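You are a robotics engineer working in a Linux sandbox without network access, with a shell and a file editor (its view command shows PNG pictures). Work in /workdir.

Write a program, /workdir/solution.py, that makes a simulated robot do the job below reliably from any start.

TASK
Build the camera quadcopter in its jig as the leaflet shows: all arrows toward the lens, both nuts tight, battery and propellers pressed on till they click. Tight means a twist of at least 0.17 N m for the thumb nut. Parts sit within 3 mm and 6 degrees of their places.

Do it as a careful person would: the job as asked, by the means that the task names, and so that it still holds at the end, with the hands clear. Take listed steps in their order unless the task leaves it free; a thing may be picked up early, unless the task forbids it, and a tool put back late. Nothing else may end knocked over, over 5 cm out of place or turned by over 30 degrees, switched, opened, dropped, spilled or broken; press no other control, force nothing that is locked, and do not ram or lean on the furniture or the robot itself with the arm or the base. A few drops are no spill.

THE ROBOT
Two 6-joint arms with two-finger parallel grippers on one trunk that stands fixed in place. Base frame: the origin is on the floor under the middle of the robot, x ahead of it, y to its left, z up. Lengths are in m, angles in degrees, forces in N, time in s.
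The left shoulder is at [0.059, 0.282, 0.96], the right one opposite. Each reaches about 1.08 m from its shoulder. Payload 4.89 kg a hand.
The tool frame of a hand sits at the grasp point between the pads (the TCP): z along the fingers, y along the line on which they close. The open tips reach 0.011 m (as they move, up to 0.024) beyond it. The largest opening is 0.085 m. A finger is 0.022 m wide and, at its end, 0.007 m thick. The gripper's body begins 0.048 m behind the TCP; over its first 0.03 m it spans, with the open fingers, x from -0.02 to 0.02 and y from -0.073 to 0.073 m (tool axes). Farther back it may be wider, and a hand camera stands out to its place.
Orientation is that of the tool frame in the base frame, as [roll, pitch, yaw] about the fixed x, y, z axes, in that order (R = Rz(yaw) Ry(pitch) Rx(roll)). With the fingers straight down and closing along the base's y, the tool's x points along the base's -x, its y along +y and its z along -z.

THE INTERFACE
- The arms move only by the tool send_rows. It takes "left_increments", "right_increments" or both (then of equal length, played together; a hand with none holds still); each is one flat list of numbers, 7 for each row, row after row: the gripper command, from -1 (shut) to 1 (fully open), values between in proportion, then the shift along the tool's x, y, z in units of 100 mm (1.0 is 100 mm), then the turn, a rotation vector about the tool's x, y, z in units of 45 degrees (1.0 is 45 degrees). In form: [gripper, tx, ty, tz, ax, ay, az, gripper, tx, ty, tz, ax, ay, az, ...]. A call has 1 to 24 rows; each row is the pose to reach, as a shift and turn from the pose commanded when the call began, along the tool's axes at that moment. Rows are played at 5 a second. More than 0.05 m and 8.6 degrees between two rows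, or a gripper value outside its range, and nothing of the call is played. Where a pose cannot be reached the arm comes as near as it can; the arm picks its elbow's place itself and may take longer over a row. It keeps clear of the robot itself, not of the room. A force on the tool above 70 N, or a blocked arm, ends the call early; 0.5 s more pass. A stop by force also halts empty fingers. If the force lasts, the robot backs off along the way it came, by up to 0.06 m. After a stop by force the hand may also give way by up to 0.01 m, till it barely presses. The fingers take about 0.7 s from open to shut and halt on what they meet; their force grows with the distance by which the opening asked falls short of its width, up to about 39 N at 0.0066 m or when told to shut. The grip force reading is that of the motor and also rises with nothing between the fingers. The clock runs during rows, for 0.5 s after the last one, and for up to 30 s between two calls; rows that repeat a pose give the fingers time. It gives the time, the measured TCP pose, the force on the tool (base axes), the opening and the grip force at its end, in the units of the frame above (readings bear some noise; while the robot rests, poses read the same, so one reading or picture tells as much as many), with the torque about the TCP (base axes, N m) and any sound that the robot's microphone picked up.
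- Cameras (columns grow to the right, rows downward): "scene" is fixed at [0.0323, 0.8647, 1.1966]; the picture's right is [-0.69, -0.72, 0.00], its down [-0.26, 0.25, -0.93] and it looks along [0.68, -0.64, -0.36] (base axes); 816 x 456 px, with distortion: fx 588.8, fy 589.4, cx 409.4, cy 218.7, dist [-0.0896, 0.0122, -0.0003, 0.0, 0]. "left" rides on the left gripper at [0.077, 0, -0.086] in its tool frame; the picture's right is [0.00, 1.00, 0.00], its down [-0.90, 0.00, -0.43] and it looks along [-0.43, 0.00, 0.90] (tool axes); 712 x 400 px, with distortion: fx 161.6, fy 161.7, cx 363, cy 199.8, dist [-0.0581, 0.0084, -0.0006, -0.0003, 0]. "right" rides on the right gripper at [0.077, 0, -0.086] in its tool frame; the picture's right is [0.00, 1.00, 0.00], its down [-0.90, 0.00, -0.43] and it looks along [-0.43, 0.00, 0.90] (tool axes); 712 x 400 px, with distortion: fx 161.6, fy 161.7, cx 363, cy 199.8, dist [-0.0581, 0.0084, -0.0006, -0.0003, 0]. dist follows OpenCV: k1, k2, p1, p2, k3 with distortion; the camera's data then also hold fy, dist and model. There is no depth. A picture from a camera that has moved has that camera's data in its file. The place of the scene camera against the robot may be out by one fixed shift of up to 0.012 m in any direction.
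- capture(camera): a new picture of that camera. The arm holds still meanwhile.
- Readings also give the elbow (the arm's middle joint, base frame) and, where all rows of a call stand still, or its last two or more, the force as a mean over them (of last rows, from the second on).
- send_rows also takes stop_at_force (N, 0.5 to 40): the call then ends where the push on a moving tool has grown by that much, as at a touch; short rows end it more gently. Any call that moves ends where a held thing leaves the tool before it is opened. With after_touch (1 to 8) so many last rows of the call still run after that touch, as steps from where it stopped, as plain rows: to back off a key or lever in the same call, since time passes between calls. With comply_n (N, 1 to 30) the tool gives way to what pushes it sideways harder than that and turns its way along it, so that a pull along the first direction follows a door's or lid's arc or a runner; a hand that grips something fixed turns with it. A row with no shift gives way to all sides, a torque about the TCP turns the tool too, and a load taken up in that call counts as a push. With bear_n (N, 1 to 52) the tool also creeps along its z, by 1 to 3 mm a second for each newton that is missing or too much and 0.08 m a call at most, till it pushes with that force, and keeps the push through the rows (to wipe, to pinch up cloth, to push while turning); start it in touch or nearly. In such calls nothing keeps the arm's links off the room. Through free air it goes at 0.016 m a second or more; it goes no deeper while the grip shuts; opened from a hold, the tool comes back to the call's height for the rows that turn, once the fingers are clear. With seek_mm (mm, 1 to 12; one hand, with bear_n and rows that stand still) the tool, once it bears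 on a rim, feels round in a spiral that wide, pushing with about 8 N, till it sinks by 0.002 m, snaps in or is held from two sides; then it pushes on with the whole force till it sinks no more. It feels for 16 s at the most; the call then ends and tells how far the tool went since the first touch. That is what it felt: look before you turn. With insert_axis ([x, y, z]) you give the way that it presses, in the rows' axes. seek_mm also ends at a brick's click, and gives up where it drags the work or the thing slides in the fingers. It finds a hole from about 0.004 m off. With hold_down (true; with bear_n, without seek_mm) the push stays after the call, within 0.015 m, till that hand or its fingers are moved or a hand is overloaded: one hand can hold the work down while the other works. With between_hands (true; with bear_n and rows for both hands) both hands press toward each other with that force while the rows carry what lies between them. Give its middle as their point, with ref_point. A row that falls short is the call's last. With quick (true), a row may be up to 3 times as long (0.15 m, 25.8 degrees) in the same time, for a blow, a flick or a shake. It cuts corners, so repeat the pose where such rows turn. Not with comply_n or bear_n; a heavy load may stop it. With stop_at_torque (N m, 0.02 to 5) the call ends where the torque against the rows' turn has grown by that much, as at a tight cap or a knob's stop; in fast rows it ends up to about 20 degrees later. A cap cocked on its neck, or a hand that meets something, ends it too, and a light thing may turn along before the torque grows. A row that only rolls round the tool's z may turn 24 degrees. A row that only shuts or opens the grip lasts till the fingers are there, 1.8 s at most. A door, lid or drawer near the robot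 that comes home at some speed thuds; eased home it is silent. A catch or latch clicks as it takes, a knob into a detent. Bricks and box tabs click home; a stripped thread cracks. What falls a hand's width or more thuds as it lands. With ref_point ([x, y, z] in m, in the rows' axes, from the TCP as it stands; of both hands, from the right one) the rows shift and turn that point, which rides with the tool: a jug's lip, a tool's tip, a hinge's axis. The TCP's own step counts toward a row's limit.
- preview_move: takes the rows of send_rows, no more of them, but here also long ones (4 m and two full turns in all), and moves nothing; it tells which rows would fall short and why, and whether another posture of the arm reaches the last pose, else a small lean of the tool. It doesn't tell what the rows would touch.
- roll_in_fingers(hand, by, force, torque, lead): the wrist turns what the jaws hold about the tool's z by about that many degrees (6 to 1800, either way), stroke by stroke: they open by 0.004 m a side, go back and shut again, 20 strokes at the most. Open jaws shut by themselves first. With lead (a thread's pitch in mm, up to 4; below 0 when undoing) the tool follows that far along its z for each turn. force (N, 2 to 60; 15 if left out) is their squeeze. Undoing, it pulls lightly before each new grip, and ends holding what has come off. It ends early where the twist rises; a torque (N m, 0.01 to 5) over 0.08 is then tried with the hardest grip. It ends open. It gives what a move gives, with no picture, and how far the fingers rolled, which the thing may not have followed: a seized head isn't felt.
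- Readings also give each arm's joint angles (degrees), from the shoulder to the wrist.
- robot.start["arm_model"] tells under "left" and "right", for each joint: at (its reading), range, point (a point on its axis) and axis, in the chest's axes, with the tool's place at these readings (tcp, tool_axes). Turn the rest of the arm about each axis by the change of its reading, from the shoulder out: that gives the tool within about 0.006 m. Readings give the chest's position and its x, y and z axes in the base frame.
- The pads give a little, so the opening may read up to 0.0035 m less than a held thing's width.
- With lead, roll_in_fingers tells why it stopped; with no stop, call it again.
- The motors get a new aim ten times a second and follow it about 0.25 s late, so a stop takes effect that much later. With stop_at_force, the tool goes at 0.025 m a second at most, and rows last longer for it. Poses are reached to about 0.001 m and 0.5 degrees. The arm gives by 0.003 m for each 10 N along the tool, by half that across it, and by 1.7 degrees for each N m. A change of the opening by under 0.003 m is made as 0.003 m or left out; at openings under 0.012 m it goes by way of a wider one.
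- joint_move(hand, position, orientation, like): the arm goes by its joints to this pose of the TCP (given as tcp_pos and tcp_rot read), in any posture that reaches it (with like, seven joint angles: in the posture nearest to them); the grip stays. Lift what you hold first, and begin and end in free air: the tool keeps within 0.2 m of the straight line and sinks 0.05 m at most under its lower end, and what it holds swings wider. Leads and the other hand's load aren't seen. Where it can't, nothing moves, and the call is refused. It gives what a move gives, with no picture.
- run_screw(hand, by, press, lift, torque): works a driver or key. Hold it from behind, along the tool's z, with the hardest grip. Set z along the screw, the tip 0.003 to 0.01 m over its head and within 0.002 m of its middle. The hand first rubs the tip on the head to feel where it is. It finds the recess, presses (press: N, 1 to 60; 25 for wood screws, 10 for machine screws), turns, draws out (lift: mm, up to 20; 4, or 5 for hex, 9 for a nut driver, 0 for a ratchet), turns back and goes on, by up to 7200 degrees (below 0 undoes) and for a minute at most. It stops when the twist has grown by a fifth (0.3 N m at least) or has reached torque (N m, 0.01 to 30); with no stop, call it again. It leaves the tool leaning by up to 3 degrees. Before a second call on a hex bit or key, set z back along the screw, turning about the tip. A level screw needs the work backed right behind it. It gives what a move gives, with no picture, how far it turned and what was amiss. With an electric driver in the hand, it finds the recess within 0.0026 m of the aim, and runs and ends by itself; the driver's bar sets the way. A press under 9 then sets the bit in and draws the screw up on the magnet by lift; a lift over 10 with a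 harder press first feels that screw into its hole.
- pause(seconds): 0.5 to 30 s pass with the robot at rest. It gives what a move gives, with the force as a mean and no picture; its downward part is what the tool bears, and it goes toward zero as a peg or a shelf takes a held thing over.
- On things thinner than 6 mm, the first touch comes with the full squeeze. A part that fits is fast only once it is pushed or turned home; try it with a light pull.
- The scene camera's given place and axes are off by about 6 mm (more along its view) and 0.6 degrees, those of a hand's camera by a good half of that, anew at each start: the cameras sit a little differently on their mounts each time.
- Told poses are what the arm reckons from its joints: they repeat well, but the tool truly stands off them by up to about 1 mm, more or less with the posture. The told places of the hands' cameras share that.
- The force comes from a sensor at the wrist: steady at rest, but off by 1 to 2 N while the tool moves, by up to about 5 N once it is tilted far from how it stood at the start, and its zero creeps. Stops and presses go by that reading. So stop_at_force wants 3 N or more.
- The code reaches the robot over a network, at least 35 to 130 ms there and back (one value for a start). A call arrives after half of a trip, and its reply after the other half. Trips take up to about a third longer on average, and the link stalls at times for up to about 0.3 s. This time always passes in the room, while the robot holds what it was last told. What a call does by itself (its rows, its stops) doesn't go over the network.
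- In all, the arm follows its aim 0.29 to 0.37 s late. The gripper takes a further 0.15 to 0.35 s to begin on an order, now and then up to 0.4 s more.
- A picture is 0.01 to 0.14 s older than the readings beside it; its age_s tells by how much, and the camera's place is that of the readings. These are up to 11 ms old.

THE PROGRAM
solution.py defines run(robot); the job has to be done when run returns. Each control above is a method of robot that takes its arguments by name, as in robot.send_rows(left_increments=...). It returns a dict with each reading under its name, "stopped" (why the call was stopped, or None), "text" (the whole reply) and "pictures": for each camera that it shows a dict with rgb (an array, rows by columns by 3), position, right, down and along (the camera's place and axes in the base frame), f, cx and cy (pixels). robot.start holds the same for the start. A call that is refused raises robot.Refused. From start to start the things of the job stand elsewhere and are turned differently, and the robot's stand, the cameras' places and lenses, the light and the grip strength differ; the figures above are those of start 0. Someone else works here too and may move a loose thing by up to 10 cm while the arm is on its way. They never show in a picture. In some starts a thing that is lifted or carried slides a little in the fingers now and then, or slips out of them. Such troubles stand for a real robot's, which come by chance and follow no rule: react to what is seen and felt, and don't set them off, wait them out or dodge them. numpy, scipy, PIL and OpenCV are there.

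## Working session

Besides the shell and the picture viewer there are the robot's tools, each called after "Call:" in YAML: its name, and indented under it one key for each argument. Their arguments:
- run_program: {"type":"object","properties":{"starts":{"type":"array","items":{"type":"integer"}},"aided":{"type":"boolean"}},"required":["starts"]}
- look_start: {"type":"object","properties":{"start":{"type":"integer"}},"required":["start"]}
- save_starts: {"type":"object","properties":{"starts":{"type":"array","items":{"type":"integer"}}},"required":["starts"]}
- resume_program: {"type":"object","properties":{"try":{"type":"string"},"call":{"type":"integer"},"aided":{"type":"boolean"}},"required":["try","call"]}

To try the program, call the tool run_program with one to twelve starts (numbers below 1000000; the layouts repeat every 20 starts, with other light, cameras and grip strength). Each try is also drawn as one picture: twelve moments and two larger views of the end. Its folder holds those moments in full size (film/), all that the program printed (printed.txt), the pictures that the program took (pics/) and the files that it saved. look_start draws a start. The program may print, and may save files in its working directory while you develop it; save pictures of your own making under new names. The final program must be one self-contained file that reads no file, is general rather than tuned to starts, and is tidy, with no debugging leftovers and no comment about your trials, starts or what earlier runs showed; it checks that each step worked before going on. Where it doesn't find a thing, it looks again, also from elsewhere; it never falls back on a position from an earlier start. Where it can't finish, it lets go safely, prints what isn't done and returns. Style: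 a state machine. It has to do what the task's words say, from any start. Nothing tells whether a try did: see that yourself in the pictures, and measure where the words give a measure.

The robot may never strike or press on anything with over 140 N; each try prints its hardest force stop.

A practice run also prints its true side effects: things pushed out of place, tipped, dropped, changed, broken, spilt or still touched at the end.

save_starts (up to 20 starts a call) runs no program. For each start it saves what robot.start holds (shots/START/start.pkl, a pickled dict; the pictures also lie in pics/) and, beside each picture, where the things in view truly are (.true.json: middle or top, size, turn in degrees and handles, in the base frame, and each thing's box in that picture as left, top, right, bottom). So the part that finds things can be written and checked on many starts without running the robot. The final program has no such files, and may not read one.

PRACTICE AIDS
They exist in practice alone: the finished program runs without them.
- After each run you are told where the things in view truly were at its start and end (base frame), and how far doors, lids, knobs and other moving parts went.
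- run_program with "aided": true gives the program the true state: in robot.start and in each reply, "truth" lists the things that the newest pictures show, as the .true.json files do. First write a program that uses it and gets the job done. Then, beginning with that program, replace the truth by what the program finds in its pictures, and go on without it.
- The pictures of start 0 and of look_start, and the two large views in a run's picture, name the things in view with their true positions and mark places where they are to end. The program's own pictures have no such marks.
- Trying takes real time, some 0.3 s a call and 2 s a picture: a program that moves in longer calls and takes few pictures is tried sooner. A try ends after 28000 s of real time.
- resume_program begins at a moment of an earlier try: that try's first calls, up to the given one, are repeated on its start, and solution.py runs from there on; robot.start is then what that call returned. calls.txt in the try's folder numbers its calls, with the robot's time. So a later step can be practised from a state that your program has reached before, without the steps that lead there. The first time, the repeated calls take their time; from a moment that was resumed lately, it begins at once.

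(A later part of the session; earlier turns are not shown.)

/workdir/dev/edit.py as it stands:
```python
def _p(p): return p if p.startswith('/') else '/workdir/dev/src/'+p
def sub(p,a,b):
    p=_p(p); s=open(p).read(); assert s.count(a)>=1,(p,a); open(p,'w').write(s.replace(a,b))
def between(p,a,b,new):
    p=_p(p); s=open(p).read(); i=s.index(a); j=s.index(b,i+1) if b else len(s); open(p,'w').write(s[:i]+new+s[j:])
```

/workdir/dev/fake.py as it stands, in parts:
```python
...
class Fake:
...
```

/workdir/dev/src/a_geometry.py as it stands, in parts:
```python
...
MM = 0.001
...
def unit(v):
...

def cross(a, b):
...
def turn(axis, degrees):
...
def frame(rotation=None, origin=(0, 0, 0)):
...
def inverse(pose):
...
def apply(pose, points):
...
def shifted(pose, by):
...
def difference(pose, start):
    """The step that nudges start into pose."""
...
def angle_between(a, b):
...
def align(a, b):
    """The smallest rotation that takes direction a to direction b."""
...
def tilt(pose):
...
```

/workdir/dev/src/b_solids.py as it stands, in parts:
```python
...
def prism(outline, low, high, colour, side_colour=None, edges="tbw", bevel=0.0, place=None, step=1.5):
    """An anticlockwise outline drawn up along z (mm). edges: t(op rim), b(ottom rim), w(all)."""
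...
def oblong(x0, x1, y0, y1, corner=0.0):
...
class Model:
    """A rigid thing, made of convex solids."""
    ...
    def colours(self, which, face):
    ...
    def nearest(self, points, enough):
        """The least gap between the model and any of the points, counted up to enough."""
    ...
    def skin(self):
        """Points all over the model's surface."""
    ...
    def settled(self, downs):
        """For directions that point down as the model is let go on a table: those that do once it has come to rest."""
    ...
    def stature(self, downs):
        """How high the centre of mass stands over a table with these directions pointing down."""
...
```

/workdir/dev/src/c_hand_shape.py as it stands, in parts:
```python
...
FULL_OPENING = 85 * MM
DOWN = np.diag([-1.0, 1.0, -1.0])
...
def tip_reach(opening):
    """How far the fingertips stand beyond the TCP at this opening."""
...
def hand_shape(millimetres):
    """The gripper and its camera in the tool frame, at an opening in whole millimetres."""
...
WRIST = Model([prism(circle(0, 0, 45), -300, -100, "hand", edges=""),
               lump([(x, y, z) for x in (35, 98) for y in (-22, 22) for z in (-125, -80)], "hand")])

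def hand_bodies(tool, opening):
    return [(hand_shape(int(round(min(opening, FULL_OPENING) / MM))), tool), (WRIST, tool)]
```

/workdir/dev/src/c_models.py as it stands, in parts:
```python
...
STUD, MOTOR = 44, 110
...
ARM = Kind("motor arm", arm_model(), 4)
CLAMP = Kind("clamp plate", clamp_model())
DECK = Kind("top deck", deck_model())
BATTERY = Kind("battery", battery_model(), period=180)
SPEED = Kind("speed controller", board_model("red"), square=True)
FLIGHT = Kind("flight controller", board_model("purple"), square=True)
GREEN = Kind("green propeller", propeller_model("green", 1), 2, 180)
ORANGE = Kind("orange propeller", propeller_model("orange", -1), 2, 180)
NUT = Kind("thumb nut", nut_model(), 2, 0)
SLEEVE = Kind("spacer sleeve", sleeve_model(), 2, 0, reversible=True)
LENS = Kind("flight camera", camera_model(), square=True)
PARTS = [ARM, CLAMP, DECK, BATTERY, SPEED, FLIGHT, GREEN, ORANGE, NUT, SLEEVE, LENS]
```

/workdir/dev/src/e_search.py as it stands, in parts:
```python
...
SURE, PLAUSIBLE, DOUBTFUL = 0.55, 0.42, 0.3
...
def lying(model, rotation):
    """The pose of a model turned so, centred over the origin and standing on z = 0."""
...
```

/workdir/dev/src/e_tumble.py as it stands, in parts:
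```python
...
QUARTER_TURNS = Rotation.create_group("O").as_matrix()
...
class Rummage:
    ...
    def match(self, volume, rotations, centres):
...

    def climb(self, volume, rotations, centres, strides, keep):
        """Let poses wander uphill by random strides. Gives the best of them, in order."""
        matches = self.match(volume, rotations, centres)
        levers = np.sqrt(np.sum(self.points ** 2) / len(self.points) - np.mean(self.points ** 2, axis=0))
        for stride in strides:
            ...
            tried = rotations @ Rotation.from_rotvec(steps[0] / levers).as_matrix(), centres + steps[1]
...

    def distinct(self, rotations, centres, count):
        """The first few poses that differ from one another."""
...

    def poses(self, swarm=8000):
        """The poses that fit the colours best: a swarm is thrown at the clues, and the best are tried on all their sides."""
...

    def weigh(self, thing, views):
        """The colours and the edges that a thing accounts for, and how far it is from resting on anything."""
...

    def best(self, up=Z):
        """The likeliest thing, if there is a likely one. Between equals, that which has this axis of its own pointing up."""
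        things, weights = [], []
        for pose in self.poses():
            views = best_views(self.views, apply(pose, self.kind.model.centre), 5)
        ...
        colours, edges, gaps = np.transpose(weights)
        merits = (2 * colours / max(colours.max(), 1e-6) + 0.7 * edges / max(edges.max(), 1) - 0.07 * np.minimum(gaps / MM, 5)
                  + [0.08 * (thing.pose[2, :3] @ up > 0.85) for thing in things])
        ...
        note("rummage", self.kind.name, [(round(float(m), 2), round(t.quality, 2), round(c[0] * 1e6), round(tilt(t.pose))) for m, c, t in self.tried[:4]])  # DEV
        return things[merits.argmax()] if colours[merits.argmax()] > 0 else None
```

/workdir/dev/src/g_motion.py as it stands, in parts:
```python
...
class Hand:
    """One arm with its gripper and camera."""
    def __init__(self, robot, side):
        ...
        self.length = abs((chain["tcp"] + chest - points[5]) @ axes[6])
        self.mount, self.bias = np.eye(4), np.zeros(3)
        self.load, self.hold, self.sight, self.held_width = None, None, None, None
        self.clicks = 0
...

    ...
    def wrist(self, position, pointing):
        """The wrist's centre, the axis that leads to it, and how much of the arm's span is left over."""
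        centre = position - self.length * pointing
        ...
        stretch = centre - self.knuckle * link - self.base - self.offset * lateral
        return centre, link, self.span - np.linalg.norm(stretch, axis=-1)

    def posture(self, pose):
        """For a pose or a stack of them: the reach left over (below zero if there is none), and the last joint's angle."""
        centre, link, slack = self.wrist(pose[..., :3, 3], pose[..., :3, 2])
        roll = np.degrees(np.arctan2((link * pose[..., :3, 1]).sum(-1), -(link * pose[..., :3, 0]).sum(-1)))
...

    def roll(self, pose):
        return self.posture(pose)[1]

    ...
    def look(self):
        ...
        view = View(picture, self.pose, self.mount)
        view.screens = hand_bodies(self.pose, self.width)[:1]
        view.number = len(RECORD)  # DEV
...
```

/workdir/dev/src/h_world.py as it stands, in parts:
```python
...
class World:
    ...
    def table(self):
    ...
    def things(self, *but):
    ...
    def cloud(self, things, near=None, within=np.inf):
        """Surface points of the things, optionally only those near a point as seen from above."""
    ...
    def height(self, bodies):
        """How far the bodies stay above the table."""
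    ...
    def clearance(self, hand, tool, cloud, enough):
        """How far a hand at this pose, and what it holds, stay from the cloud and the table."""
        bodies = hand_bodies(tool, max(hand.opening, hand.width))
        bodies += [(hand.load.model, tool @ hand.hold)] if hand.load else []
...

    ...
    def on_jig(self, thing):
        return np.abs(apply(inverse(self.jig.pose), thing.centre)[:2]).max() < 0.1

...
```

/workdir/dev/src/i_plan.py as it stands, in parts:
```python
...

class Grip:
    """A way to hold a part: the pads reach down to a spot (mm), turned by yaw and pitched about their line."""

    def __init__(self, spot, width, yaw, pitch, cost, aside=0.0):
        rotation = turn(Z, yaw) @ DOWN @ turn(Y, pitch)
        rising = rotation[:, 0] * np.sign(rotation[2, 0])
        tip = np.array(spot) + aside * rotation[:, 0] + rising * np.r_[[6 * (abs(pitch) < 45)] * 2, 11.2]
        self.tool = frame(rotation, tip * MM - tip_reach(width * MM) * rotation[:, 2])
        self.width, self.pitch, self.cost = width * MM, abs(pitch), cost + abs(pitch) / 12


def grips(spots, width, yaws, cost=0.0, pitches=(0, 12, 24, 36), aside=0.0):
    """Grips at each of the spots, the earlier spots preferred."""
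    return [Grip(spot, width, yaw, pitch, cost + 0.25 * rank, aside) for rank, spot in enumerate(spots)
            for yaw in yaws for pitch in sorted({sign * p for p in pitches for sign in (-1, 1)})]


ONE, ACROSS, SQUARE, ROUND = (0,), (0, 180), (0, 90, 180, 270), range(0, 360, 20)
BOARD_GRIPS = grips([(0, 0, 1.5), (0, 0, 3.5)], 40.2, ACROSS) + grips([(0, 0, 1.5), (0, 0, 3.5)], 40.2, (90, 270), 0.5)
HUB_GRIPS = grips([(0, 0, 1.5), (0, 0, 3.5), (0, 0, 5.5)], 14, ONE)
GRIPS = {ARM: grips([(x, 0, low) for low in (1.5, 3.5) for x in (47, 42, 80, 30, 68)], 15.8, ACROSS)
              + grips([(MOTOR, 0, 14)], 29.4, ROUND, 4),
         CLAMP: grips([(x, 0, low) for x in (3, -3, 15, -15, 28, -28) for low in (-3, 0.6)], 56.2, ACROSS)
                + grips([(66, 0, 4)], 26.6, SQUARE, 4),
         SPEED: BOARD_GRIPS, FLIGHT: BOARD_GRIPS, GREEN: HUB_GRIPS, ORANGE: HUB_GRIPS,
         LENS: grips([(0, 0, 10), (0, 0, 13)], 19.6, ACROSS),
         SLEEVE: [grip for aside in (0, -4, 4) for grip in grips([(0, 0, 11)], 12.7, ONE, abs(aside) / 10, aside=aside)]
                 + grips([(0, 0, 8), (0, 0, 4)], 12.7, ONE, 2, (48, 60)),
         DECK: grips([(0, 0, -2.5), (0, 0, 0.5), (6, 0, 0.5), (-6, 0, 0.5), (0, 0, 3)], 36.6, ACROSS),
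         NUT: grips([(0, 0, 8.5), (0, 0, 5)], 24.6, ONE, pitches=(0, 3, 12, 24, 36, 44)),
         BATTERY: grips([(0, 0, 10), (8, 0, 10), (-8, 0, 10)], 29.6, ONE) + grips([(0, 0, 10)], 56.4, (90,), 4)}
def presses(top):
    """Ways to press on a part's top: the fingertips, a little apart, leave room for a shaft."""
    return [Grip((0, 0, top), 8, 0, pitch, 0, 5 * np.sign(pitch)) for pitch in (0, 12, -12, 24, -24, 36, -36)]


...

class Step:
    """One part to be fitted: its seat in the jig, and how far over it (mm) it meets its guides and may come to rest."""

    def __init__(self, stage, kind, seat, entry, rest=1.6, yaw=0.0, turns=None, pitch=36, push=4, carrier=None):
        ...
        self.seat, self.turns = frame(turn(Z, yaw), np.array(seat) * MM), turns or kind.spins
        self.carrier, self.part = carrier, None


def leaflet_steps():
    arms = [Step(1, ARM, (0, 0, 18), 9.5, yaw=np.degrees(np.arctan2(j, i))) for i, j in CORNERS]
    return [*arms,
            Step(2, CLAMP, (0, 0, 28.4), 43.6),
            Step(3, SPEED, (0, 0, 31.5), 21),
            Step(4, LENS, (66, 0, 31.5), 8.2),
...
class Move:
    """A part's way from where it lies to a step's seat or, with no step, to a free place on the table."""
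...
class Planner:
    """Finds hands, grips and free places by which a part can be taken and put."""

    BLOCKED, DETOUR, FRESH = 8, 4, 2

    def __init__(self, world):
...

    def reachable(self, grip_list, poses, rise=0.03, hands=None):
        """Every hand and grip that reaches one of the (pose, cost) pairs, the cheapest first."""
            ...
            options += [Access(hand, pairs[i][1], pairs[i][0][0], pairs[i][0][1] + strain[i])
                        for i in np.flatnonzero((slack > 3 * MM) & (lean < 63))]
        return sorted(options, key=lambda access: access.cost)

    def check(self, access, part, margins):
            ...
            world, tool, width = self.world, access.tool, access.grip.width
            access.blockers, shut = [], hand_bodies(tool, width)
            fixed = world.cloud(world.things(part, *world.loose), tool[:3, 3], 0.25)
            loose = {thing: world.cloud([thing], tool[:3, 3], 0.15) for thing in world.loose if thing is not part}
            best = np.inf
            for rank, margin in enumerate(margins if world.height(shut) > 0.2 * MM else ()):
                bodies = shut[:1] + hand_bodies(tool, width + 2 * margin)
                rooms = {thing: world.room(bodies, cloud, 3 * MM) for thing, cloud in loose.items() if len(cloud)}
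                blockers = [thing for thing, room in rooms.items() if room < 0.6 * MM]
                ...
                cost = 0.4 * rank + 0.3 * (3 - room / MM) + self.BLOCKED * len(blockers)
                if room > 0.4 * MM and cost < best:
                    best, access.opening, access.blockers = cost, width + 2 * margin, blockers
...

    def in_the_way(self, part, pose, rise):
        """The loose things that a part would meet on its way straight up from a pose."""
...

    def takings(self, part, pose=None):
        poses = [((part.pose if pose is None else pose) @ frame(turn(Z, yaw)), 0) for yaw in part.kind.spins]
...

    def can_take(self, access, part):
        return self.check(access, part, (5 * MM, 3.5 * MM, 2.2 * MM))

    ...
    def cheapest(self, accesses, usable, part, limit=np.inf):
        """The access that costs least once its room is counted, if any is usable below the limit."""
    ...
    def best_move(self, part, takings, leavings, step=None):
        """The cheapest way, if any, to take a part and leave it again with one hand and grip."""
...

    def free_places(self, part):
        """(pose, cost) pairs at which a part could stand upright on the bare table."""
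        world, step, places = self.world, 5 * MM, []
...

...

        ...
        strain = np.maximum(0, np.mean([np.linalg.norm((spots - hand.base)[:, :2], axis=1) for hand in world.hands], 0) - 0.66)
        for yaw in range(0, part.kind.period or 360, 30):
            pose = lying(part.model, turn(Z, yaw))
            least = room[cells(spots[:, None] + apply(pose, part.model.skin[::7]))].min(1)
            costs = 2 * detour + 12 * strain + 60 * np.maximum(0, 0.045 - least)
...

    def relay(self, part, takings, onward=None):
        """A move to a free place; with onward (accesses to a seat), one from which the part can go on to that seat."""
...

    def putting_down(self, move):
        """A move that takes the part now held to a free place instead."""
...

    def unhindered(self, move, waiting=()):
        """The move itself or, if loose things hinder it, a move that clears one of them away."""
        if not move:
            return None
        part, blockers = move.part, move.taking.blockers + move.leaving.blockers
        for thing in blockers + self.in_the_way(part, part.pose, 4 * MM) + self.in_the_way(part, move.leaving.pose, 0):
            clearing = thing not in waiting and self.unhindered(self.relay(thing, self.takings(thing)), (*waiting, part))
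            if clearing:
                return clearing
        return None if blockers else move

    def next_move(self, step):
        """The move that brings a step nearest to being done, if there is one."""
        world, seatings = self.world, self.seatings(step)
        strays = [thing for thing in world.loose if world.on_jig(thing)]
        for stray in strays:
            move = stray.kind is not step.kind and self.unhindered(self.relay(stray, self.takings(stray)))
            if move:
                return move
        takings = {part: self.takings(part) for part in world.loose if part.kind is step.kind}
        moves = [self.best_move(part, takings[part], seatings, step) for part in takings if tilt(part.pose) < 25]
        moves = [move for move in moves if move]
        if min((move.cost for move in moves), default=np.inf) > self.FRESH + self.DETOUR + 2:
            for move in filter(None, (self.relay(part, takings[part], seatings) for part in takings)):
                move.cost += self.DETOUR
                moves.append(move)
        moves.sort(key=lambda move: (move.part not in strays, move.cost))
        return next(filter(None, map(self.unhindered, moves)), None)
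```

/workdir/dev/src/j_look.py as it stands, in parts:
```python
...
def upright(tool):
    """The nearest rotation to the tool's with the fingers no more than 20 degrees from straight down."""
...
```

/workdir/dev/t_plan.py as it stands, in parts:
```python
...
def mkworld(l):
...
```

View /tmp/a.png

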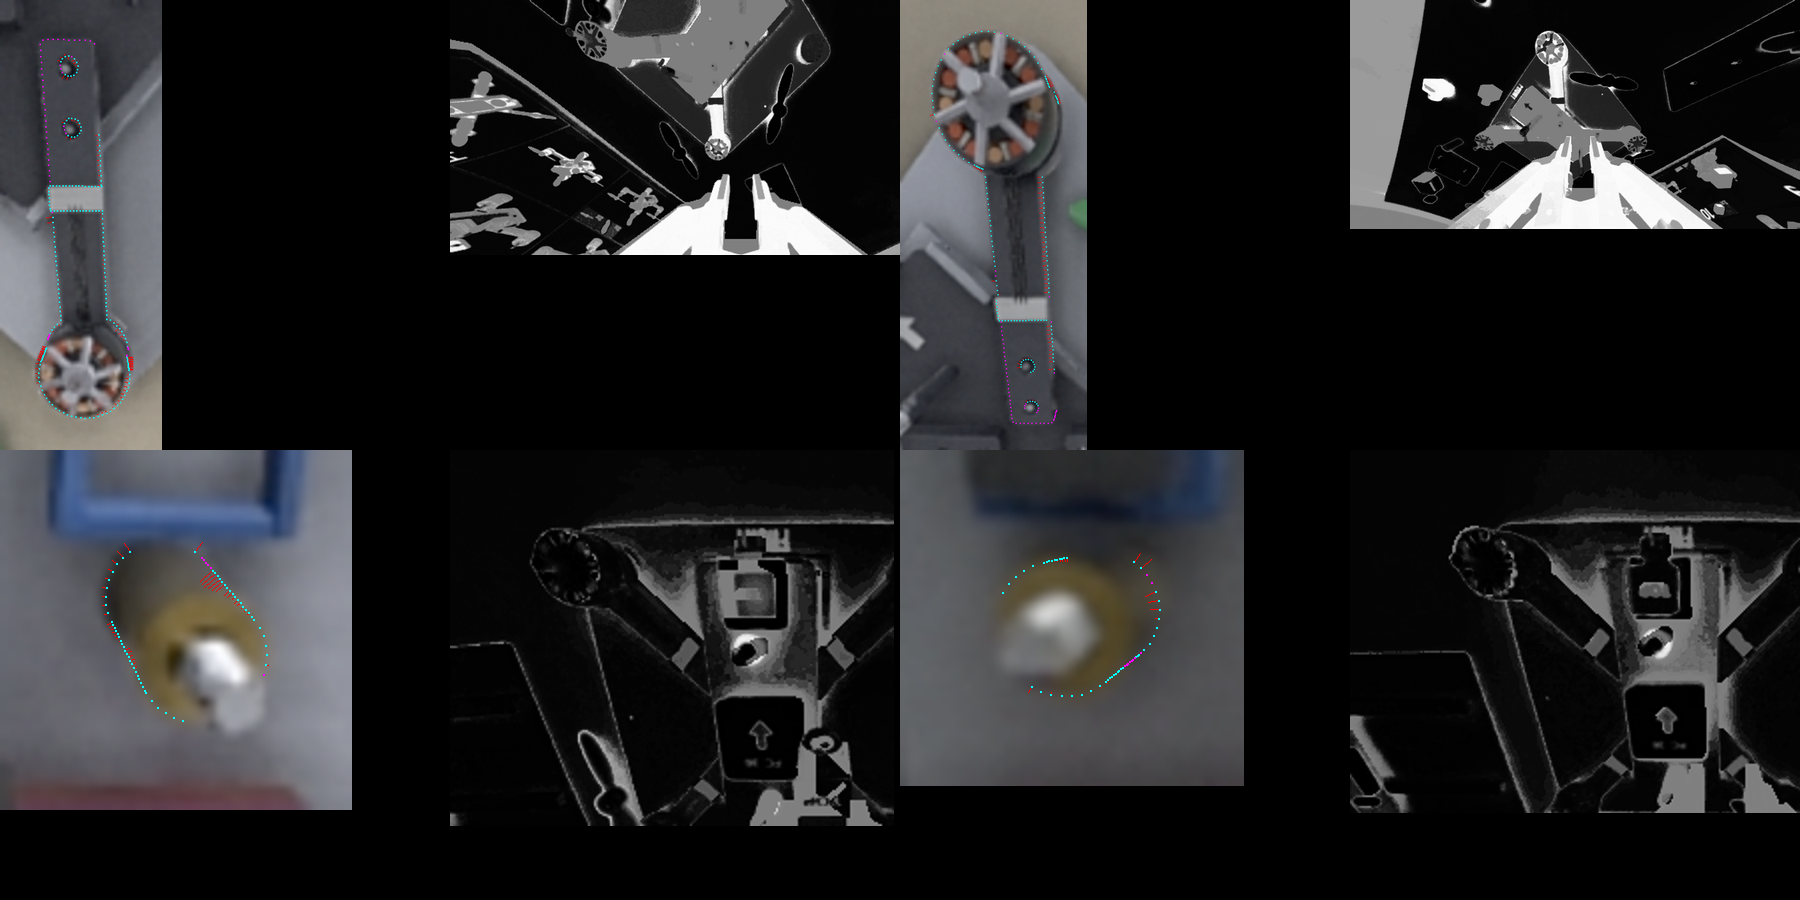

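```bash
cd /workdir; python - <<'E'
import sys; sys.path[:0]=['dev']
from edit import *
between('e_tumble.py','    def climb(','    def distinct(','''    def climb(self, volume, rotations, centres, strides, keep=None, freedom=1):
        """Let poses wander uphill by random strides. Gives the best of them, in order."""
        matches = self.match(volume, rotations, centres)
        levers = np.sqrt(np.sum(self.points ** 2) / len(self.points) - np.mean(self.points ** 2, axis=0))
        for stride in strides:
            steps = self.chance.normal(size=(2, len(centres), 3)) * stride * self.chance.uniform(0.1, 1, (2, len(centres), 1))
            tried = rotations @ Rotation.from_rotvec(freedom * steps[0] / levers).as_matrix(), centres + steps[1]
            better = (tried_matches := self.match(volume, *tried)) > matches
            rotations[better], centres[better], matches[better] = tried[0][better], tried[1][better], tried_matches[better]
        best = np.argsort(-matches)[:keep]
        return rotations[best], centres[best]

''')
between('e_tumble.py','    def poses(','    def weigh(','''    def swarm(self, count, freedom):
        """The best of many poses that are thrown at the clues and may turn about the axes that freedom picks."""
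        clues = np.argpartition(-self.volume.ravel(), 3000)[:3000]
        odds = self.volume.ravel()[clues].astype(float).clip(0.01) ** 3
        layers, *cells = np.unravel_index(self.chance.choice(clues, count, p=odds / odds.sum()), self.volume.shape)
        anchors = (self.chance.random((count, len(self.layers))) * (layers[:, None] == self.layers)).argmax(1)
        rotations = Rotation.from_rotvec(self.chance.normal(0, 9, (count, 3)) * freedom).as_matrix()
        centres = self.low + np.transpose(cells) * self.STEP - np.einsum("nij,nj->ni", rotations, self.points[anchors])
        size, blurred = 0.3 * self.kind.model.radius, ndimage.gaussian_filter(self.volume, (0, 1.2, 1.2, 1.2))
        for rounds, stride, keep in ((8, size, count // 4), (20, size / 2, count // 12), (50, 2 * MM, None)):
            rotations, centres = self.climb(blurred, rotations, centres, [stride] * rounds, keep, freedom)
        return self.distinct(rotations, centres, 8)

    def poses(self):
        """The poses that fit the colours best: upright ones, and free ones that are tried on all their sides."""
        rotations, centres = self.swarm(12000, 1)
        axis = np.eye(3)[np.abs(rotations[0, 2]).argmax()]
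        level = align(rotations[0] @ axis * np.sign(rotations[0, 2] @ axis), Z) @ rotations[0] @ QUARTER_TURNS
        groups = [self.swarm(3000, Z), self.climb(self.volume, level, np.tile(centres[0], (len(level), 1)), []),
                  self.climb(self.volume, (rotations[:, None] @ QUARTER_TURNS).reshape(-1, 3, 3),
                             np.repeat(centres, len(level), 0), np.geomspace(3 * MM, MM, 120))]
        return [frame(rotation, centre - rotation @ self.kind.model.centre)
                for group in groups for rotation, centre in zip(*self.distinct(*group, 14))]

''')
sub('e_tumble.py','def best(self, up=Z):','def best(self, hints=(), up=Z):')
sub('e_tumble.py','for pose in self.poses():','for pose in [*hints, *self.poses()]:')
sub('e_tumble.py','''        merits = (2 * colours / max(colours.max(), 1e-6) + 0.7''','''        merits = (2 * colours / max(colours.max(), 0.15 * self.kind.model.radius ** 2) + 0.7''')
sub('e_tumble.py','''        return things[merits.argmax()] if colours[merits.argmax()] > 0 else None
''','''        best = merits.argmax()
        return things[best] if colours[best] > 0 or things[best].quality > PLAUSIBLE else None
''')
E
cd dev; (python t_rum_all.py 014_start70 013_start61 > /tmp/o1 2>&1 &  python t_rum_all.py 014_start69 013_start62 > /tmp/o2 2>&1; wait); cat /tmp/o1 /tmp/o2
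```

```text
014_start70....... | 56v:motor ar 0.00/2.25 a180................. | 118i:thumb nu 2.70/2.58 a169 | 123v:thumb nu 2.69/2.56 a175 | 125i:battery 2.67/2.70 a178 | 130v:battery 2.56/2.67 a176........
013_start61....................... | 113v:thumb nu 2.68/2.58 a169. | 120v:thumb nu 2.64/2.50 a169 | 122i:battery 2.70/2.71 a179 | 129i:battery 2.68/2.76 a180 | 134i:battery 2.58/2.67 a178 | 141i:battery 2.58/2.69 a178
014_start69............. | 76i:flight c 2.66/2.55 a175...... | 102v:spacer NONE... | 116v:thumb nu 2.60/2.66 a152. | 123i:thumb nu 2.68/2.55 a172 | 128v:thumb nu 2.65/2.54 a171 | 130i:battery 2.68/2.72 a179 | 135v:battery 2.61/2.69 a177.. | 144i:green pr 0.00/2.70 a8.....
013_start62............ | 74i:flight NONE...... | 106v:spacer NONE.... | 122i:thumb nu 2.64/2.55 a172 | 127i:thumb nu 2.59/2.47 a169.
```

```bash
cd /workdir/dev; python - <<'E'
from common import *
from g_motion import *
from fake import Fake
r=Fake(0,[]); h=Hand(r,'left'); print(h.span,h.offset,h.knuckle,h.length,h.base)
print(np.array(r.start['arm_model']['left']['point'])); print(np.array(r.start['arm_model']['left']['axis'])); print(r.start['arm_model']['left']['tcp'])
E
ls ../runs/014_start70/film
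```

```text
0.8169799360566121 -0.13404004999999997 0.09999010000000007 0.24201022 [0.06 0.42 0.96]
[[0.06  0.42  0.   ]
 [0.059 0.282 0.   ]
 [0.059 0.282 0.   ]
 [0.124 0.412 0.42 ]
 [0.506 0.408 0.329]
 [0.504 0.281 0.329]
 [0.605 0.281 0.23 ]]
[[ 0.     0.    -1.   ]
 [ 0.01   1.     0.   ]
 [ 0.     0.     0.   ]
 [ 0.01   1.     0.   ]
 [-0.01  -1.     0.   ]
 [ 1.    -0.01   0.001]
 [-0.001  0.     1.   ]]
[0.6047, 0.2805, 0.0875]
00_0s.png
01_36s.png
02_75s.png
03_119s.png
04_174s.png
05_245s.png
06_381s.png
07_527s.png
08_744s.png
09_922s.png
10_1095s.png
11_1233s.png
```

View /workdir/runs/014_start70/film.png

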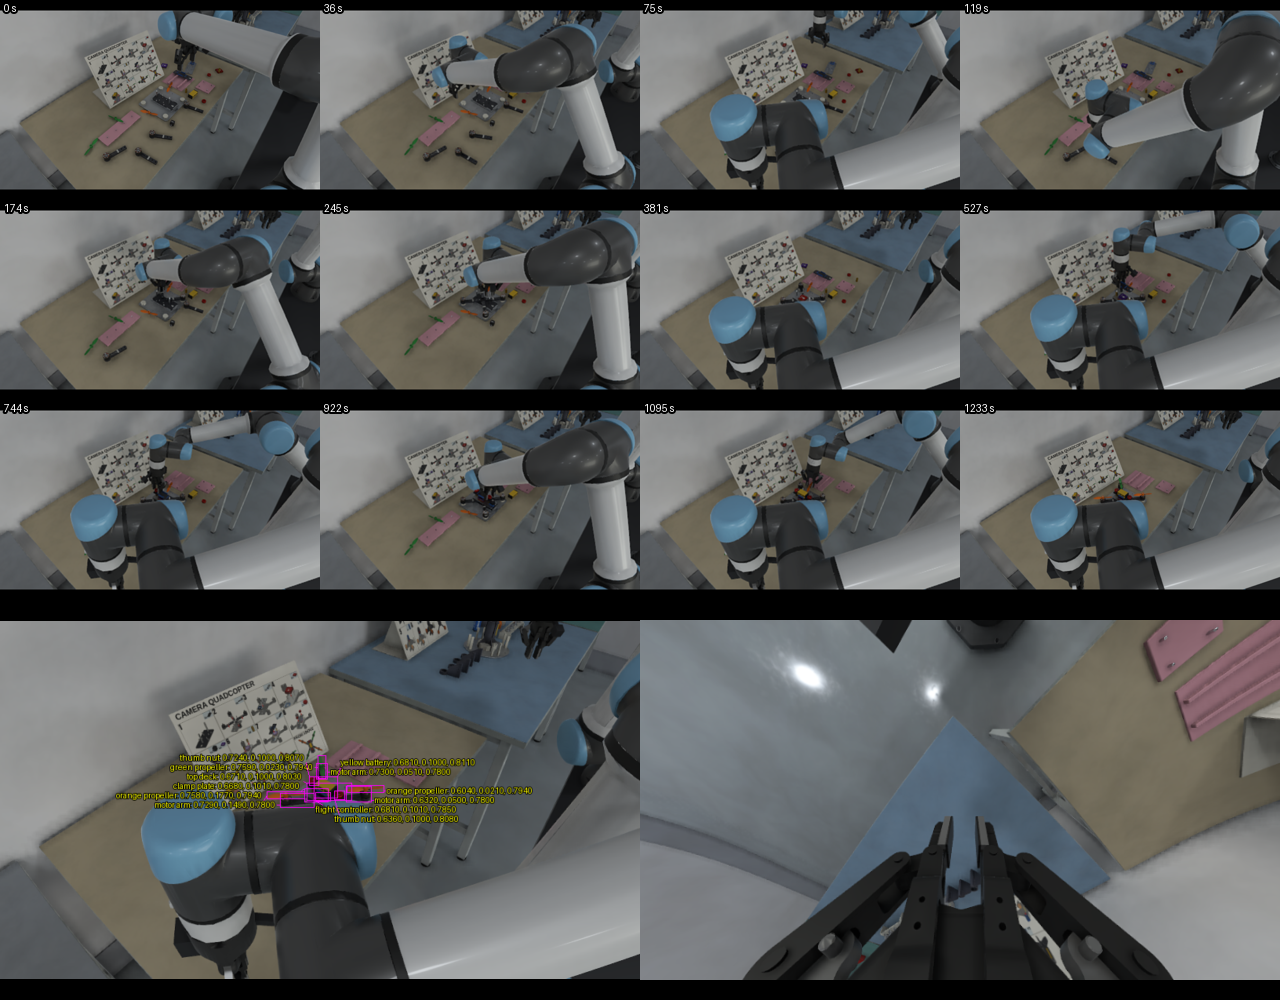

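```bash
cd /workdir; python - <<'E'
import sys; sys.path[:0]=['dev']
from edit import *
# ---- wrist links
sub('g_motion.py','''        self.mount, self.bias = np.eye(4), np.zeros(3)
''','''        self.links = Model([prism(oblong(-170, 70, -55, 55), -55, 55, "hand", edges=""),
                            prism(oblong(-155, -45, 0, -1.5 * self.offset / MM), -55, 55, "hand", edges="")])
        self.mount, self.bias = np.eye(4), np.zeros(3)
''')
sub('g_motion.py','''        """The wrist's centre, the axis that leads to it, and how much of the arm's span is left over."""''',
'''        """The wrist's centre, the two axes that lead to it, and how much of the arm's span is left over."""''')
sub('g_motion.py','return centre, link, self.span','return centre, link, lateral, self.span')
sub('g_motion.py','centre, link, slack = self.wrist','centre, link, _, slack = self.wrist')
sub('g_motion.py','''    def roll(self, pose):''','''    def bodies(self, tool, opening):
        """The gripper, its camera and the wrist's links as (model, pose) pairs."""
        centre, link, lateral, _ = self.wrist(tool[:3, 3], tool[:3, 2])
        return [(hand_shape(int(round(min(opening, FULL_OPENING) / MM))), tool), (WRIST, tool),
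                (self.links, frame(np.array([link, lateral, cross(link, lateral)]).T, centre))]

    def roll(self, pose):''')
sub('g_motion.py','view.screens = hand_bodies(self.pose, self.width)[:1]','view.screens = self.bodies(self.pose, self.width)[:1]')
between('c_hand_shape.py','\n\ndef hand_bodies',None,'')
sub('h_world.py','bodies = hand_bodies(tool, max','bodies = hand.bodies(tool, max')
# ---- grips
between('i_plan.py','class Grip:','ONE, ACROSS','''class Grip:
    """A way to hold a part: how the tool is turned in the part's frame, and where the fingertips end (mm)."""

    def __init__(self, rotation, tip, width, cost, pitch=0):
        self.tool = frame(rotation, tip * MM - tip_reach(width * MM) * rotation[:, 2])
        self.width, self.pitch, self.cost = width * MM, pitch, cost
        self.down = -Z


def grip_from_above(spot, width, yaw, pitch, cost, aside=0.0):
    """A grip whose pads reach down to a spot (mm), turned by yaw and pitched about their line."""
    rotation = turn(Z, yaw) @ DOWN @ turn(Y, pitch)
    rising = rotation[:, 0] * np.sign(rotation[2, 0])
    tip = np.array(spot) + aside * rotation[:, 0] + rising * (6, 6, 11.2)
    return Grip(rotation, tip, width, cost + abs(pitch) / 12, abs(pitch))


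def grips(spots, width, yaws, cost=0.0, pitches=(0, 12, 24, 36), aside=0.0):
    """Grips at each of the spots, the earlier spots preferred."""
    return [grip_from_above(spot, width, yaw, pitch, cost + 0.25 * rank, aside) for rank, spot in enumerate(spots)
            for yaw in yaws for pitch in sorted({sign * p for p in pitches for sign in (-1, 1)})]


''')
sub('i_plan.py','''abs(aside) / 10, aside=aside)]
                 + grips([(0, 0, 8), (0, 0, 4)], 12.7, ONE, 2, (48, 60)),''','''abs(aside) / 10, aside=aside)],''')
sub('i_plan.py','pitches=(0, 3, 12, 24, 36, 44))','pitches=(0, 3, 12, 24, 36))')
sub('i_plan.py','[Grip((0, 0, top), 8,','[grip_from_above((0, 0, top), 8,')
sub('i_plan.py','''

class Step:''','''
# The faces by which a part can be pinched from any side: the spot between them, the axis across them, and the width.
BOARD_FACES = [(offset * along + 4.6 * Z, axis, 40.2) for along, axis in ((X, Y), (Y, X)) for offset in (0, -11, 11)]
HUB_FACES = [((0, 0, 6.5), Y, 14), ((0, 0, 10.7), X, 14), ((0, 4.5, 6.5), Z, 13), ((0, -4.5, 6.5), Z, 13)]
FACES = {ARM: [((80, 0, 5), Y, 15.8), ((MOTOR, 0, 19), Y, 29.4), ((MOTOR, 0, 19), X, 29.4), ((75, 0, 5), Z, 10.3)],
         CLAMP: [((x, 0, 1.5), Y, 56.2) for x in (-42, 3, 66)] + [((-28, y, 1.5), Z, 3) for y in (-21, 21)],
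         DECK: [((x, 0, 1.6), Y, 36.4) for x in (-44, 0, 60)] + [((-40, y, 1.6), Z, 3.2) for y in (-11, 11)],
         SPEED: BOARD_FACES, FLIGHT: BOARD_FACES, GREEN: HUB_FACES, ORANGE: HUB_FACES,
         LENS: [((0, 0, 11), Y, 19.6), ((5.2, 0, 13.7), X, 29.9), ((0, 0, 11), Z, 22)],
         SLEEVE: [((0, 0, 13), Y, 12.7), ((0, 0, 20), Y, 12.7)],
         NUT: [((0, 0, 9), Y, 24.6), ((0, 0, 7), Z, 14)],
         BATTERY: [((x, 0, 11), Y, 29.6) for x in (0, -14, 14)] + [((0, 0, 11), X, 56.4)]}

# Directions that may point down, in the tool frame, when a part is let go; and errors that the outcome has to bear.
LEANS = np.array([(pitch, roll) for pitch in range(-70, 71, 5) for roll in (0, -25, 25, -50, 50)])
SPILLS = np.array([turn(Y, pitch) @ turn(X, roll) @ Z for pitch, roll in LEANS])
WOBBLES = np.array([np.eye(3)] + [turn(axis, 8) for axis in (X, -X, Y, -Y)])


@functools.lru_cache(maxsize=None)
def pinches(kind):
    """Grips from all round, each with the way down at which letting go leaves the part nearest to upright."""
    model, found = kind.model, []
    for (spot, axis, width), sign, angle, depth, aside in itertools.product(
            FACES[kind], (1, -1), range(0, 360, 15), (1.5, 4, 8), (0, -6, 6, -9.5, 9.5)):
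        rotation = align(Y, sign * axis) @ turn(Y, angle)
        grip = Grip(rotation, spot + rotation @ (aside, 0, depth), width, 3 / depth + (aside / 8) ** 2)
        shapes = [hand_shape(round(width + spare)) for spare in (2.6, 9)]
        if min(shape.nearest(apply(inverse(grip.tool), model.skin), MM) for shape in shapes) < 0.4 * MM:
            continue
        downs = SPILLS @ rotation.T
        hand = apply(grip.tool, np.vstack([shapes[0].vertices, WRIST.vertices]))
        room = (downs @ model.vertices.T).max(1) - (downs @ hand.T).max(1)
        rests = model.settled(SPILLS @ WOBBLES @ rotation.T)
        askew = np.degrees(np.arccos(np.clip(-rests[..., 2], -1, 1))).max(0)
        fall = np.maximum(0, model.stature(downs) - model.stature(rests[0])) / MM
        costs = 4 * (askew > 5) + askew / 15 + 0.9 * np.sqrt(fall) + (LEANS / (45, 25)) ** 2 @ (1, 1) + np.where(room > MM, 0, np.inf)
        if costs.min() < np.inf:
            grip.down, grip.cost = downs[costs.argmin()], grip.cost + costs.min()
            found.append(grip)
    return found


class Step:''')
sub('i_plan.py','(lean < 63)','(lean < 73)')
sub('i_plan.py','''            access.blockers, shut = [], hand_bodies(tool, width)
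            fixed = world.cloud(world.things(part, *world.loose), tool[:3, 3], 0.25)
            loose = {thing: world.cloud([thing], tool[:3, 3], 0.15) for thing in world.loose if thing is not part}
            best = np.inf
            for rank, margin in enumerate(margins if world.height(shut) > 0.2 * MM else ()):
                bodies = shut[:1] + hand_bodies(tool, width + 2 * margin)
''','''            access.blockers, shut, best = [], access.hand.bodies(tool, width), np.inf
            if world.height(shut) < 0.2 * MM:
                access.cost = np.inf
                return False
            within = 0.15 + 0.35 * np.hypot(*tool[:2, 2])
            fixed = world.cloud(world.things(part, *world.loose), tool[:3, 3], within + 0.1)
            loose = {thing: world.cloud([thing], tool[:3, 3], within) for thing in world.loose if thing is not part}
            for rank, margin in enumerate(margins):
                bodies = shut[:1] + access.hand.bodies(tool, width + 2 * margin)
''')
sub('i_plan.py','''                if room > 0.4 * MM and cost < best:''','''                if room > 0.4 * MM and cost < best and world.height(bodies) > 0:''')
between('i_plan.py','    def takings(','    def can_take','''    def takings(self, part, pose=None, grip_list=None):
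        poses = [((part.pose if pose is None else pose) @ twin, 0) for twin in part.kind.twins]
        accesses = self.reachable(grip_list or GRIPS[part.kind], poses)
        for access in accesses:
            access.cost += self.FRESH * (self.seen != (part, access.hand))
        return sorted(accesses, key=lambda access: access.cost)

''')
sub('i_plan.py','''    def free_places(self, part):
        """(pose, cost) pairs at which a part could stand upright on the bare table."""''','''    def free_places(self, part, down=-Z):
        """(pose, cost) pairs at which a part could stand on the bare table with this direction of its own pointing down."""''')
sub('i_plan.py','''        for yaw in range(0, part.kind.period or 360, 30):
            pose = lying(part.model, turn(Z, yaw))
''','''        for yaw in range(0, 360, 30):
            pose = lying(part.model, turn(Z, yaw) @ align(down, -Z))
''')
between('i_plan.py','    def putting_down(','    def unhindered','''    def leaving_for(self, part, taking):
        """The best access by which a part, once taken so, can be left on a free place."""
        leavings = self.reachable([taking.grip], self.free_places(part, taking.grip.down), hands=[taking.hand])
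        return self.cheapest(leavings, self.can_leave, part, self.BLOCKED + 4)

    def putting_down(self, move):
        """A move that takes the part now held to a free place instead."""
        leaving = self.leaving_for(move.part, move.taking)
        return leaving and not leaving.blockers and Move(move.part, leaving.cost, move.taking, leaving)

    def turning(self, part):
        """A move that leaves a part on a free place, as near upright as one grip can turn it."""
        takings = self.takings(part, grip_list=pinches(part.kind))
        for taking in takings:
            taking.cost += taking.grip.cost
        takings.sort(key=lambda taking: taking.cost)
        for _ in range(12):
            taking = self.cheapest(takings, self.can_take, part)
            leaving = taking and self.leaving_for(part, taking)
            if leaving or not taking:
                return leaving and Move(part, taking.cost + leaving.cost, taking, leaving)
            takings = [other for other in takings if other.hand is not taking.hand
                       or angle_between(other.grip.tool[:3, 2], taking.grip.tool[:3, 2]) > 5 or other.grip.down @ taking.grip.down < 0.99]
        return None

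    def clearing(self, part):
        """A move that gets a part out of the way."""
        return tilt(part.pose) < self.ASKEW and self.relay(part, self.takings(part)) or self.turning(part)

    def shut_in(self, move):
        """The loose things that could hardly be got at any more once a part is on its seat."""
        if not move.step:
            return []
        outline = cKDTree(apply(move.leaving.pose, move.part.model.skin)[:, :2])
        return [thing for thing in self.world.loose if thing is not move.part
                and (outline.query(thing.centre[:2])[0] < 0.035 or outline.query(thing.skin[:, :2])[0].min() < 5 * MM)]

''')
between('i_plan.py','    def unhindered(',None,'''    def unhindered(self, move, waiting=()):
        """The move itself or, if loose things hinder it, a move that clears one of them away."""
        if not move:
            return None
        part, blockers = move.part, move.taking.blockers + move.leaving.blockers
        nuisances = self.in_the_way(part, part.pose, 4 * MM) + self.in_the_way(part, move.leaving.pose, 0) + self.shut_in(move)
        for thing in blockers + nuisances:
            clearing = thing not in waiting and self.unhindered(self.clearing(thing), (*waiting, part))
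            if clearing:
                return clearing
        return None if blockers else move

    def staying(self, step):
        """A move of no length, if a loose part has come to lie on a step's seat."""
        for part in self.world.loose:
            seatings = self.seatings(step) if part.kind is step.kind and self.world.on_jig(part) else []
            near = [access for access in seatings if step.holds(part.pose, access.pose)]
            leaving = self.cheapest(near, self.can_leave, part)
            if leaving:
                return Move(part, 0, leaving, leaving, step)
        return None

    def next_move(self, step):
        """The move that brings a step nearest to being done, if there is one."""
        world, seatings = self.world, self.seatings(step)
        strays = [thing for thing in world.loose if world.on_jig(thing)]
        for stray in strays:
            move = (stray.kind is not step.kind or tilt(stray.pose) > self.ASKEW) and self.unhindered(self.clearing(stray))
            if move:
                return move
        parts = [part for part in world.loose if part.kind is step.kind]
        takings = {part: self.takings(part) for part in parts if tilt(part.pose) < self.ASKEW}
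        moves = list(filter(None, (self.best_move(part, takings[part], seatings, step) for part in takings)))
        if min((move.cost for move in moves), default=np.inf) > self.FRESH + self.DETOUR + 2:
            for move in filter(None, (self.relay(part, takings[part], seatings) for part in takings)):
                move.cost += self.DETOUR
                moves.append(move)
        moves.sort(key=lambda move: (move.part not in strays, move.cost))
        return next(filter(None, map(self.unhindered, itertools.chain(moves, map(self.turning, parts)))), None)
''')
sub('i_plan.py','''    BLOCKED, DETOUR, FRESH = 8, 4, 2
''','''    BLOCKED, DETOUR, FRESH = 8, 4, 2    # costs: of a thing in the way, of a stop on the way, of a new look
    ASKEW = 25                          # degrees of tilt from which a part has to be stood up first
''')
sub('i_plan.py','''        self.carrier, self.part = carrier, None
''','''        self.carrier, self.part = carrier, None

    def holds(self, pose, seat):
        """Whether a part at this pose sits on the seat, if not yet fast."""
        off = difference(pose @ frame(origin=self.kind.model.centre), seat @ frame(origin=self.kind.model.centre))
        twist = np.degrees(abs(off[5])) if self.kind.period and not self.carrier else 0
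        return np.linalg.norm(off[:2]) < 3 * MM and -4 * MM < off[2] < self.rest + 2 * MM and max(tilt(pose), twist) < 7
''')
sub('h_world.py','''        return np.abs(apply(inverse(self.jig.pose), thing.centre)[:2]).max() < 0.1''','''        return np.abs(apply(inverse(self.jig.pose), thing.centre)[:2]).max() < 0.1''')
E
cat > dev/t_turn.py <<'E'
"""for every kind and rest: the chain of turning moves"""
from t_plan import *
cv2.setNumThreads(1)
l=int(sys.argv[1]); rng=np.random.default_rng(l)
for kind in [k for k in PARTS if k not in (FLIGHT,ORANGE) and (len(sys.argv)<3 or k.name[:3] in sys.argv[2:])]:
    t=time.time(); n=len(pinches(kind)); print(kind.name,n,'pinches %.0fs'%(time.time()-t))
    D=unit(rng.normal(size=(3000,3))); S=kind.model.settled(D); rests=[]
    for s in S:
        key=np.array([np.hypot(*s[:2]),0,s[2]]) if not kind.period else s
        for r in rests:
            if r[0]@key>.97: r[1]+=1; break
        else: rests.append([key,1,s])
    for key,c,s in sorted(rests,key=lambda r:-r[1]):
        if c<30 or s[2]<-.99: continue
        w=mkworld(l); P=Planner(w); part=next(p for p in w.loose if p.kind is kind)
        places=P.free_places(part,s); part.pose=places[rng.integers(60)][0]; part.pose=min((part.pose@e for e in kind.ends),key=tilt); txt=f'   {c/30:.0f}% {np.round(s,2)} tilt {tilt(part.pose):.0f}'
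        for k in range(4):
            if tilt(part.pose)<5: break
            t=time.time(); m=P.turning(part)
            if not m: txt+=' NONE(%.0fs)'%(time.time()-t); break
            g=m.taking.grip; rest=kind.model.settled(g.down); R=align(m.leaving.pose[:3,:3]@rest,-Z)@m.leaving.pose[:3,:3]
            part.pose=shifted(lying(kind.model,R),np.r_[apply(m.leaving.pose,kind.model.centre)[:2],w.table])
            txt+=f' | lean {180-tilt(m.taking.tool):.0f}>{180-tilt(m.leaving.tool):.0f} w{g.width*1e3:.0f} let{tilt(m.leaving.pose):.0f}>{tilt(part.pose):.0f} c{m.cost:.0f} b{len(m.taking.blockers)}{len(m.leaving.blockers)} {time.time()-t:.0f}s'
        print(txt,flush=True)
E
cd dev; python t_turn.py 0
```

```text
motor arm 1461 pinches 5s
   36% [-0.08 -1.    0.05] tilt 93 | lean 33>60 w29 let0>0 c12 b00 0s
   34% [-0.08  1.    0.05] tilt 93 | lean 33>60 w29 let0>0 c11 b00 0s
   4% [-0.33 -0.13  0.94] tilt 159 | lean 27>65 w16 let70>0 c19 b00 1s
clamp plate 2444 pinches 10s
   27% [ 0.2  -0.    0.98] tilt 168 | lean 57>55 w56 let80>0 c18 b00 1s
   11% [ 0.   -0.88  0.47] tilt 118 | lean 40>38 w3 let65>0 c15 b00 1s
   11% [0.   0.88 0.47] tilt 118 | lean 32>29 w3 let65>0 c14 b00 1s
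   2% [-0. -1.  0.] tilt 90 | lean 0>25 w3 let65>0 c13 b00 1s
   1% [-0.  1. -0.] tilt 90 | lean 0>25 w3 let65>0 c13 b00 1s
top deck 2192 pinches 7s
   37% [0. 0. 1.] tilt 180 | lean 45>60 w36 let75>0 c18 b00 0s
   9% [-0.   -1.   -0.03] tilt 88 | lean 2>25 w3 let65>0 c11 b00 0s
   9% [-0.    1.   -0.03] tilt 88 | lean 2>25 w3 let65>0 c11 b00 0s
battery 2880 pinches 4s
   26% [0. 0. 1.] tilt 180 | lean 45>45 w30 let90>90 c18 b00 0s | lean 60>30 w30 let0>0 c8 b00 0s
   19% [-0. -1.  0.] tilt 90 | lean 15>35 w56 let40>0 c9 b00 0s
   18% [-0.  1.  0.] tilt 90 | lean 60>30 w56 let0>0 c9 b00 0s
   6% [1. 0. 0.] tilt 90 | lean 60>30 w30 let0>0 c8 b00 0s
   5% [-1. -0. -0.] tilt 90 | lean 60>30 w30 let0>0 c8 b00 0s
speed controller 4316 pinches 5s
   41% [ 0. -0.  1.] tilt 180 | lean 45>70 w40 let65>0 c16 b00 0s
   5% [-1.  0. -0.] tilt 90 | lean 0>25 w40 let65>0 c9 b00 0s
   5% [1. 0. 0.] tilt 90 | lean 0>25 w40 let65>0 c9 b00 0s
   5% [-0.  1.  0.] tilt 90 | lean 0>25 w40 let65>0 c9 b00 0s
   5% [ 0. -1.  0.] tilt 90 | lean 0>25 w40 let65>0 c9 b00 0s
green propeller 2010 pinches 2s
   27% [-0.  0.  1.] tilt 180 | lean 60>40 w14 let80>0 c16 b00 0s
   22% [ 0.03 -1.    0.07] tilt 94 | lean 5>50 w14 let40>0 c12 b00 0s
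   21% [-0.03  1.    0.07] tilt 94 | lean 5>50 w14 let40>0 c12 b00 0s
thumb nut 1434 pinches 1s
   39% [0.66 0.75 0.  ] tilt 90 | lean 17>15 w25 let60>0 c7 b00 0s
   27% [-0.  0.  1.] tilt 180 | lean 60>20 w25 let100>90 c19 b00 0s | lean 17>15 w25 let60>0 c7 b00 0s
spacer sleeve 1392 pinches 1s
   91% [ 0.83  0.56 -0.  ] tilt 90 | lean 60>30 w13 let0>0 c9 b00 0s
   4% [-0.  0.  1.] tilt 0
flight camera 2158 pinches 2s
   22% [-0. -1. -0.] tilt 90 | lean 30>60 w30 let0>0 c8 b00 0s
   22% [-0.  1.  0.] tilt 90 | lean 30>60 w30 let0>0 c8 b00 0s
   18% [-0.  0.  1.] tilt 180 | lean 30>60 w20 let90>90 c18 b00 0s | lean 0>25 w20 let65>0 c7 b00 0s
   14% [-1. -0. -0.] tilt 90 | lean 15>40 w20 let35>0 c8 b00 0s
   3% [1. 0. 0.] tilt 90 | lean 0>25 w20 let65>0 c7 b00 0s
```

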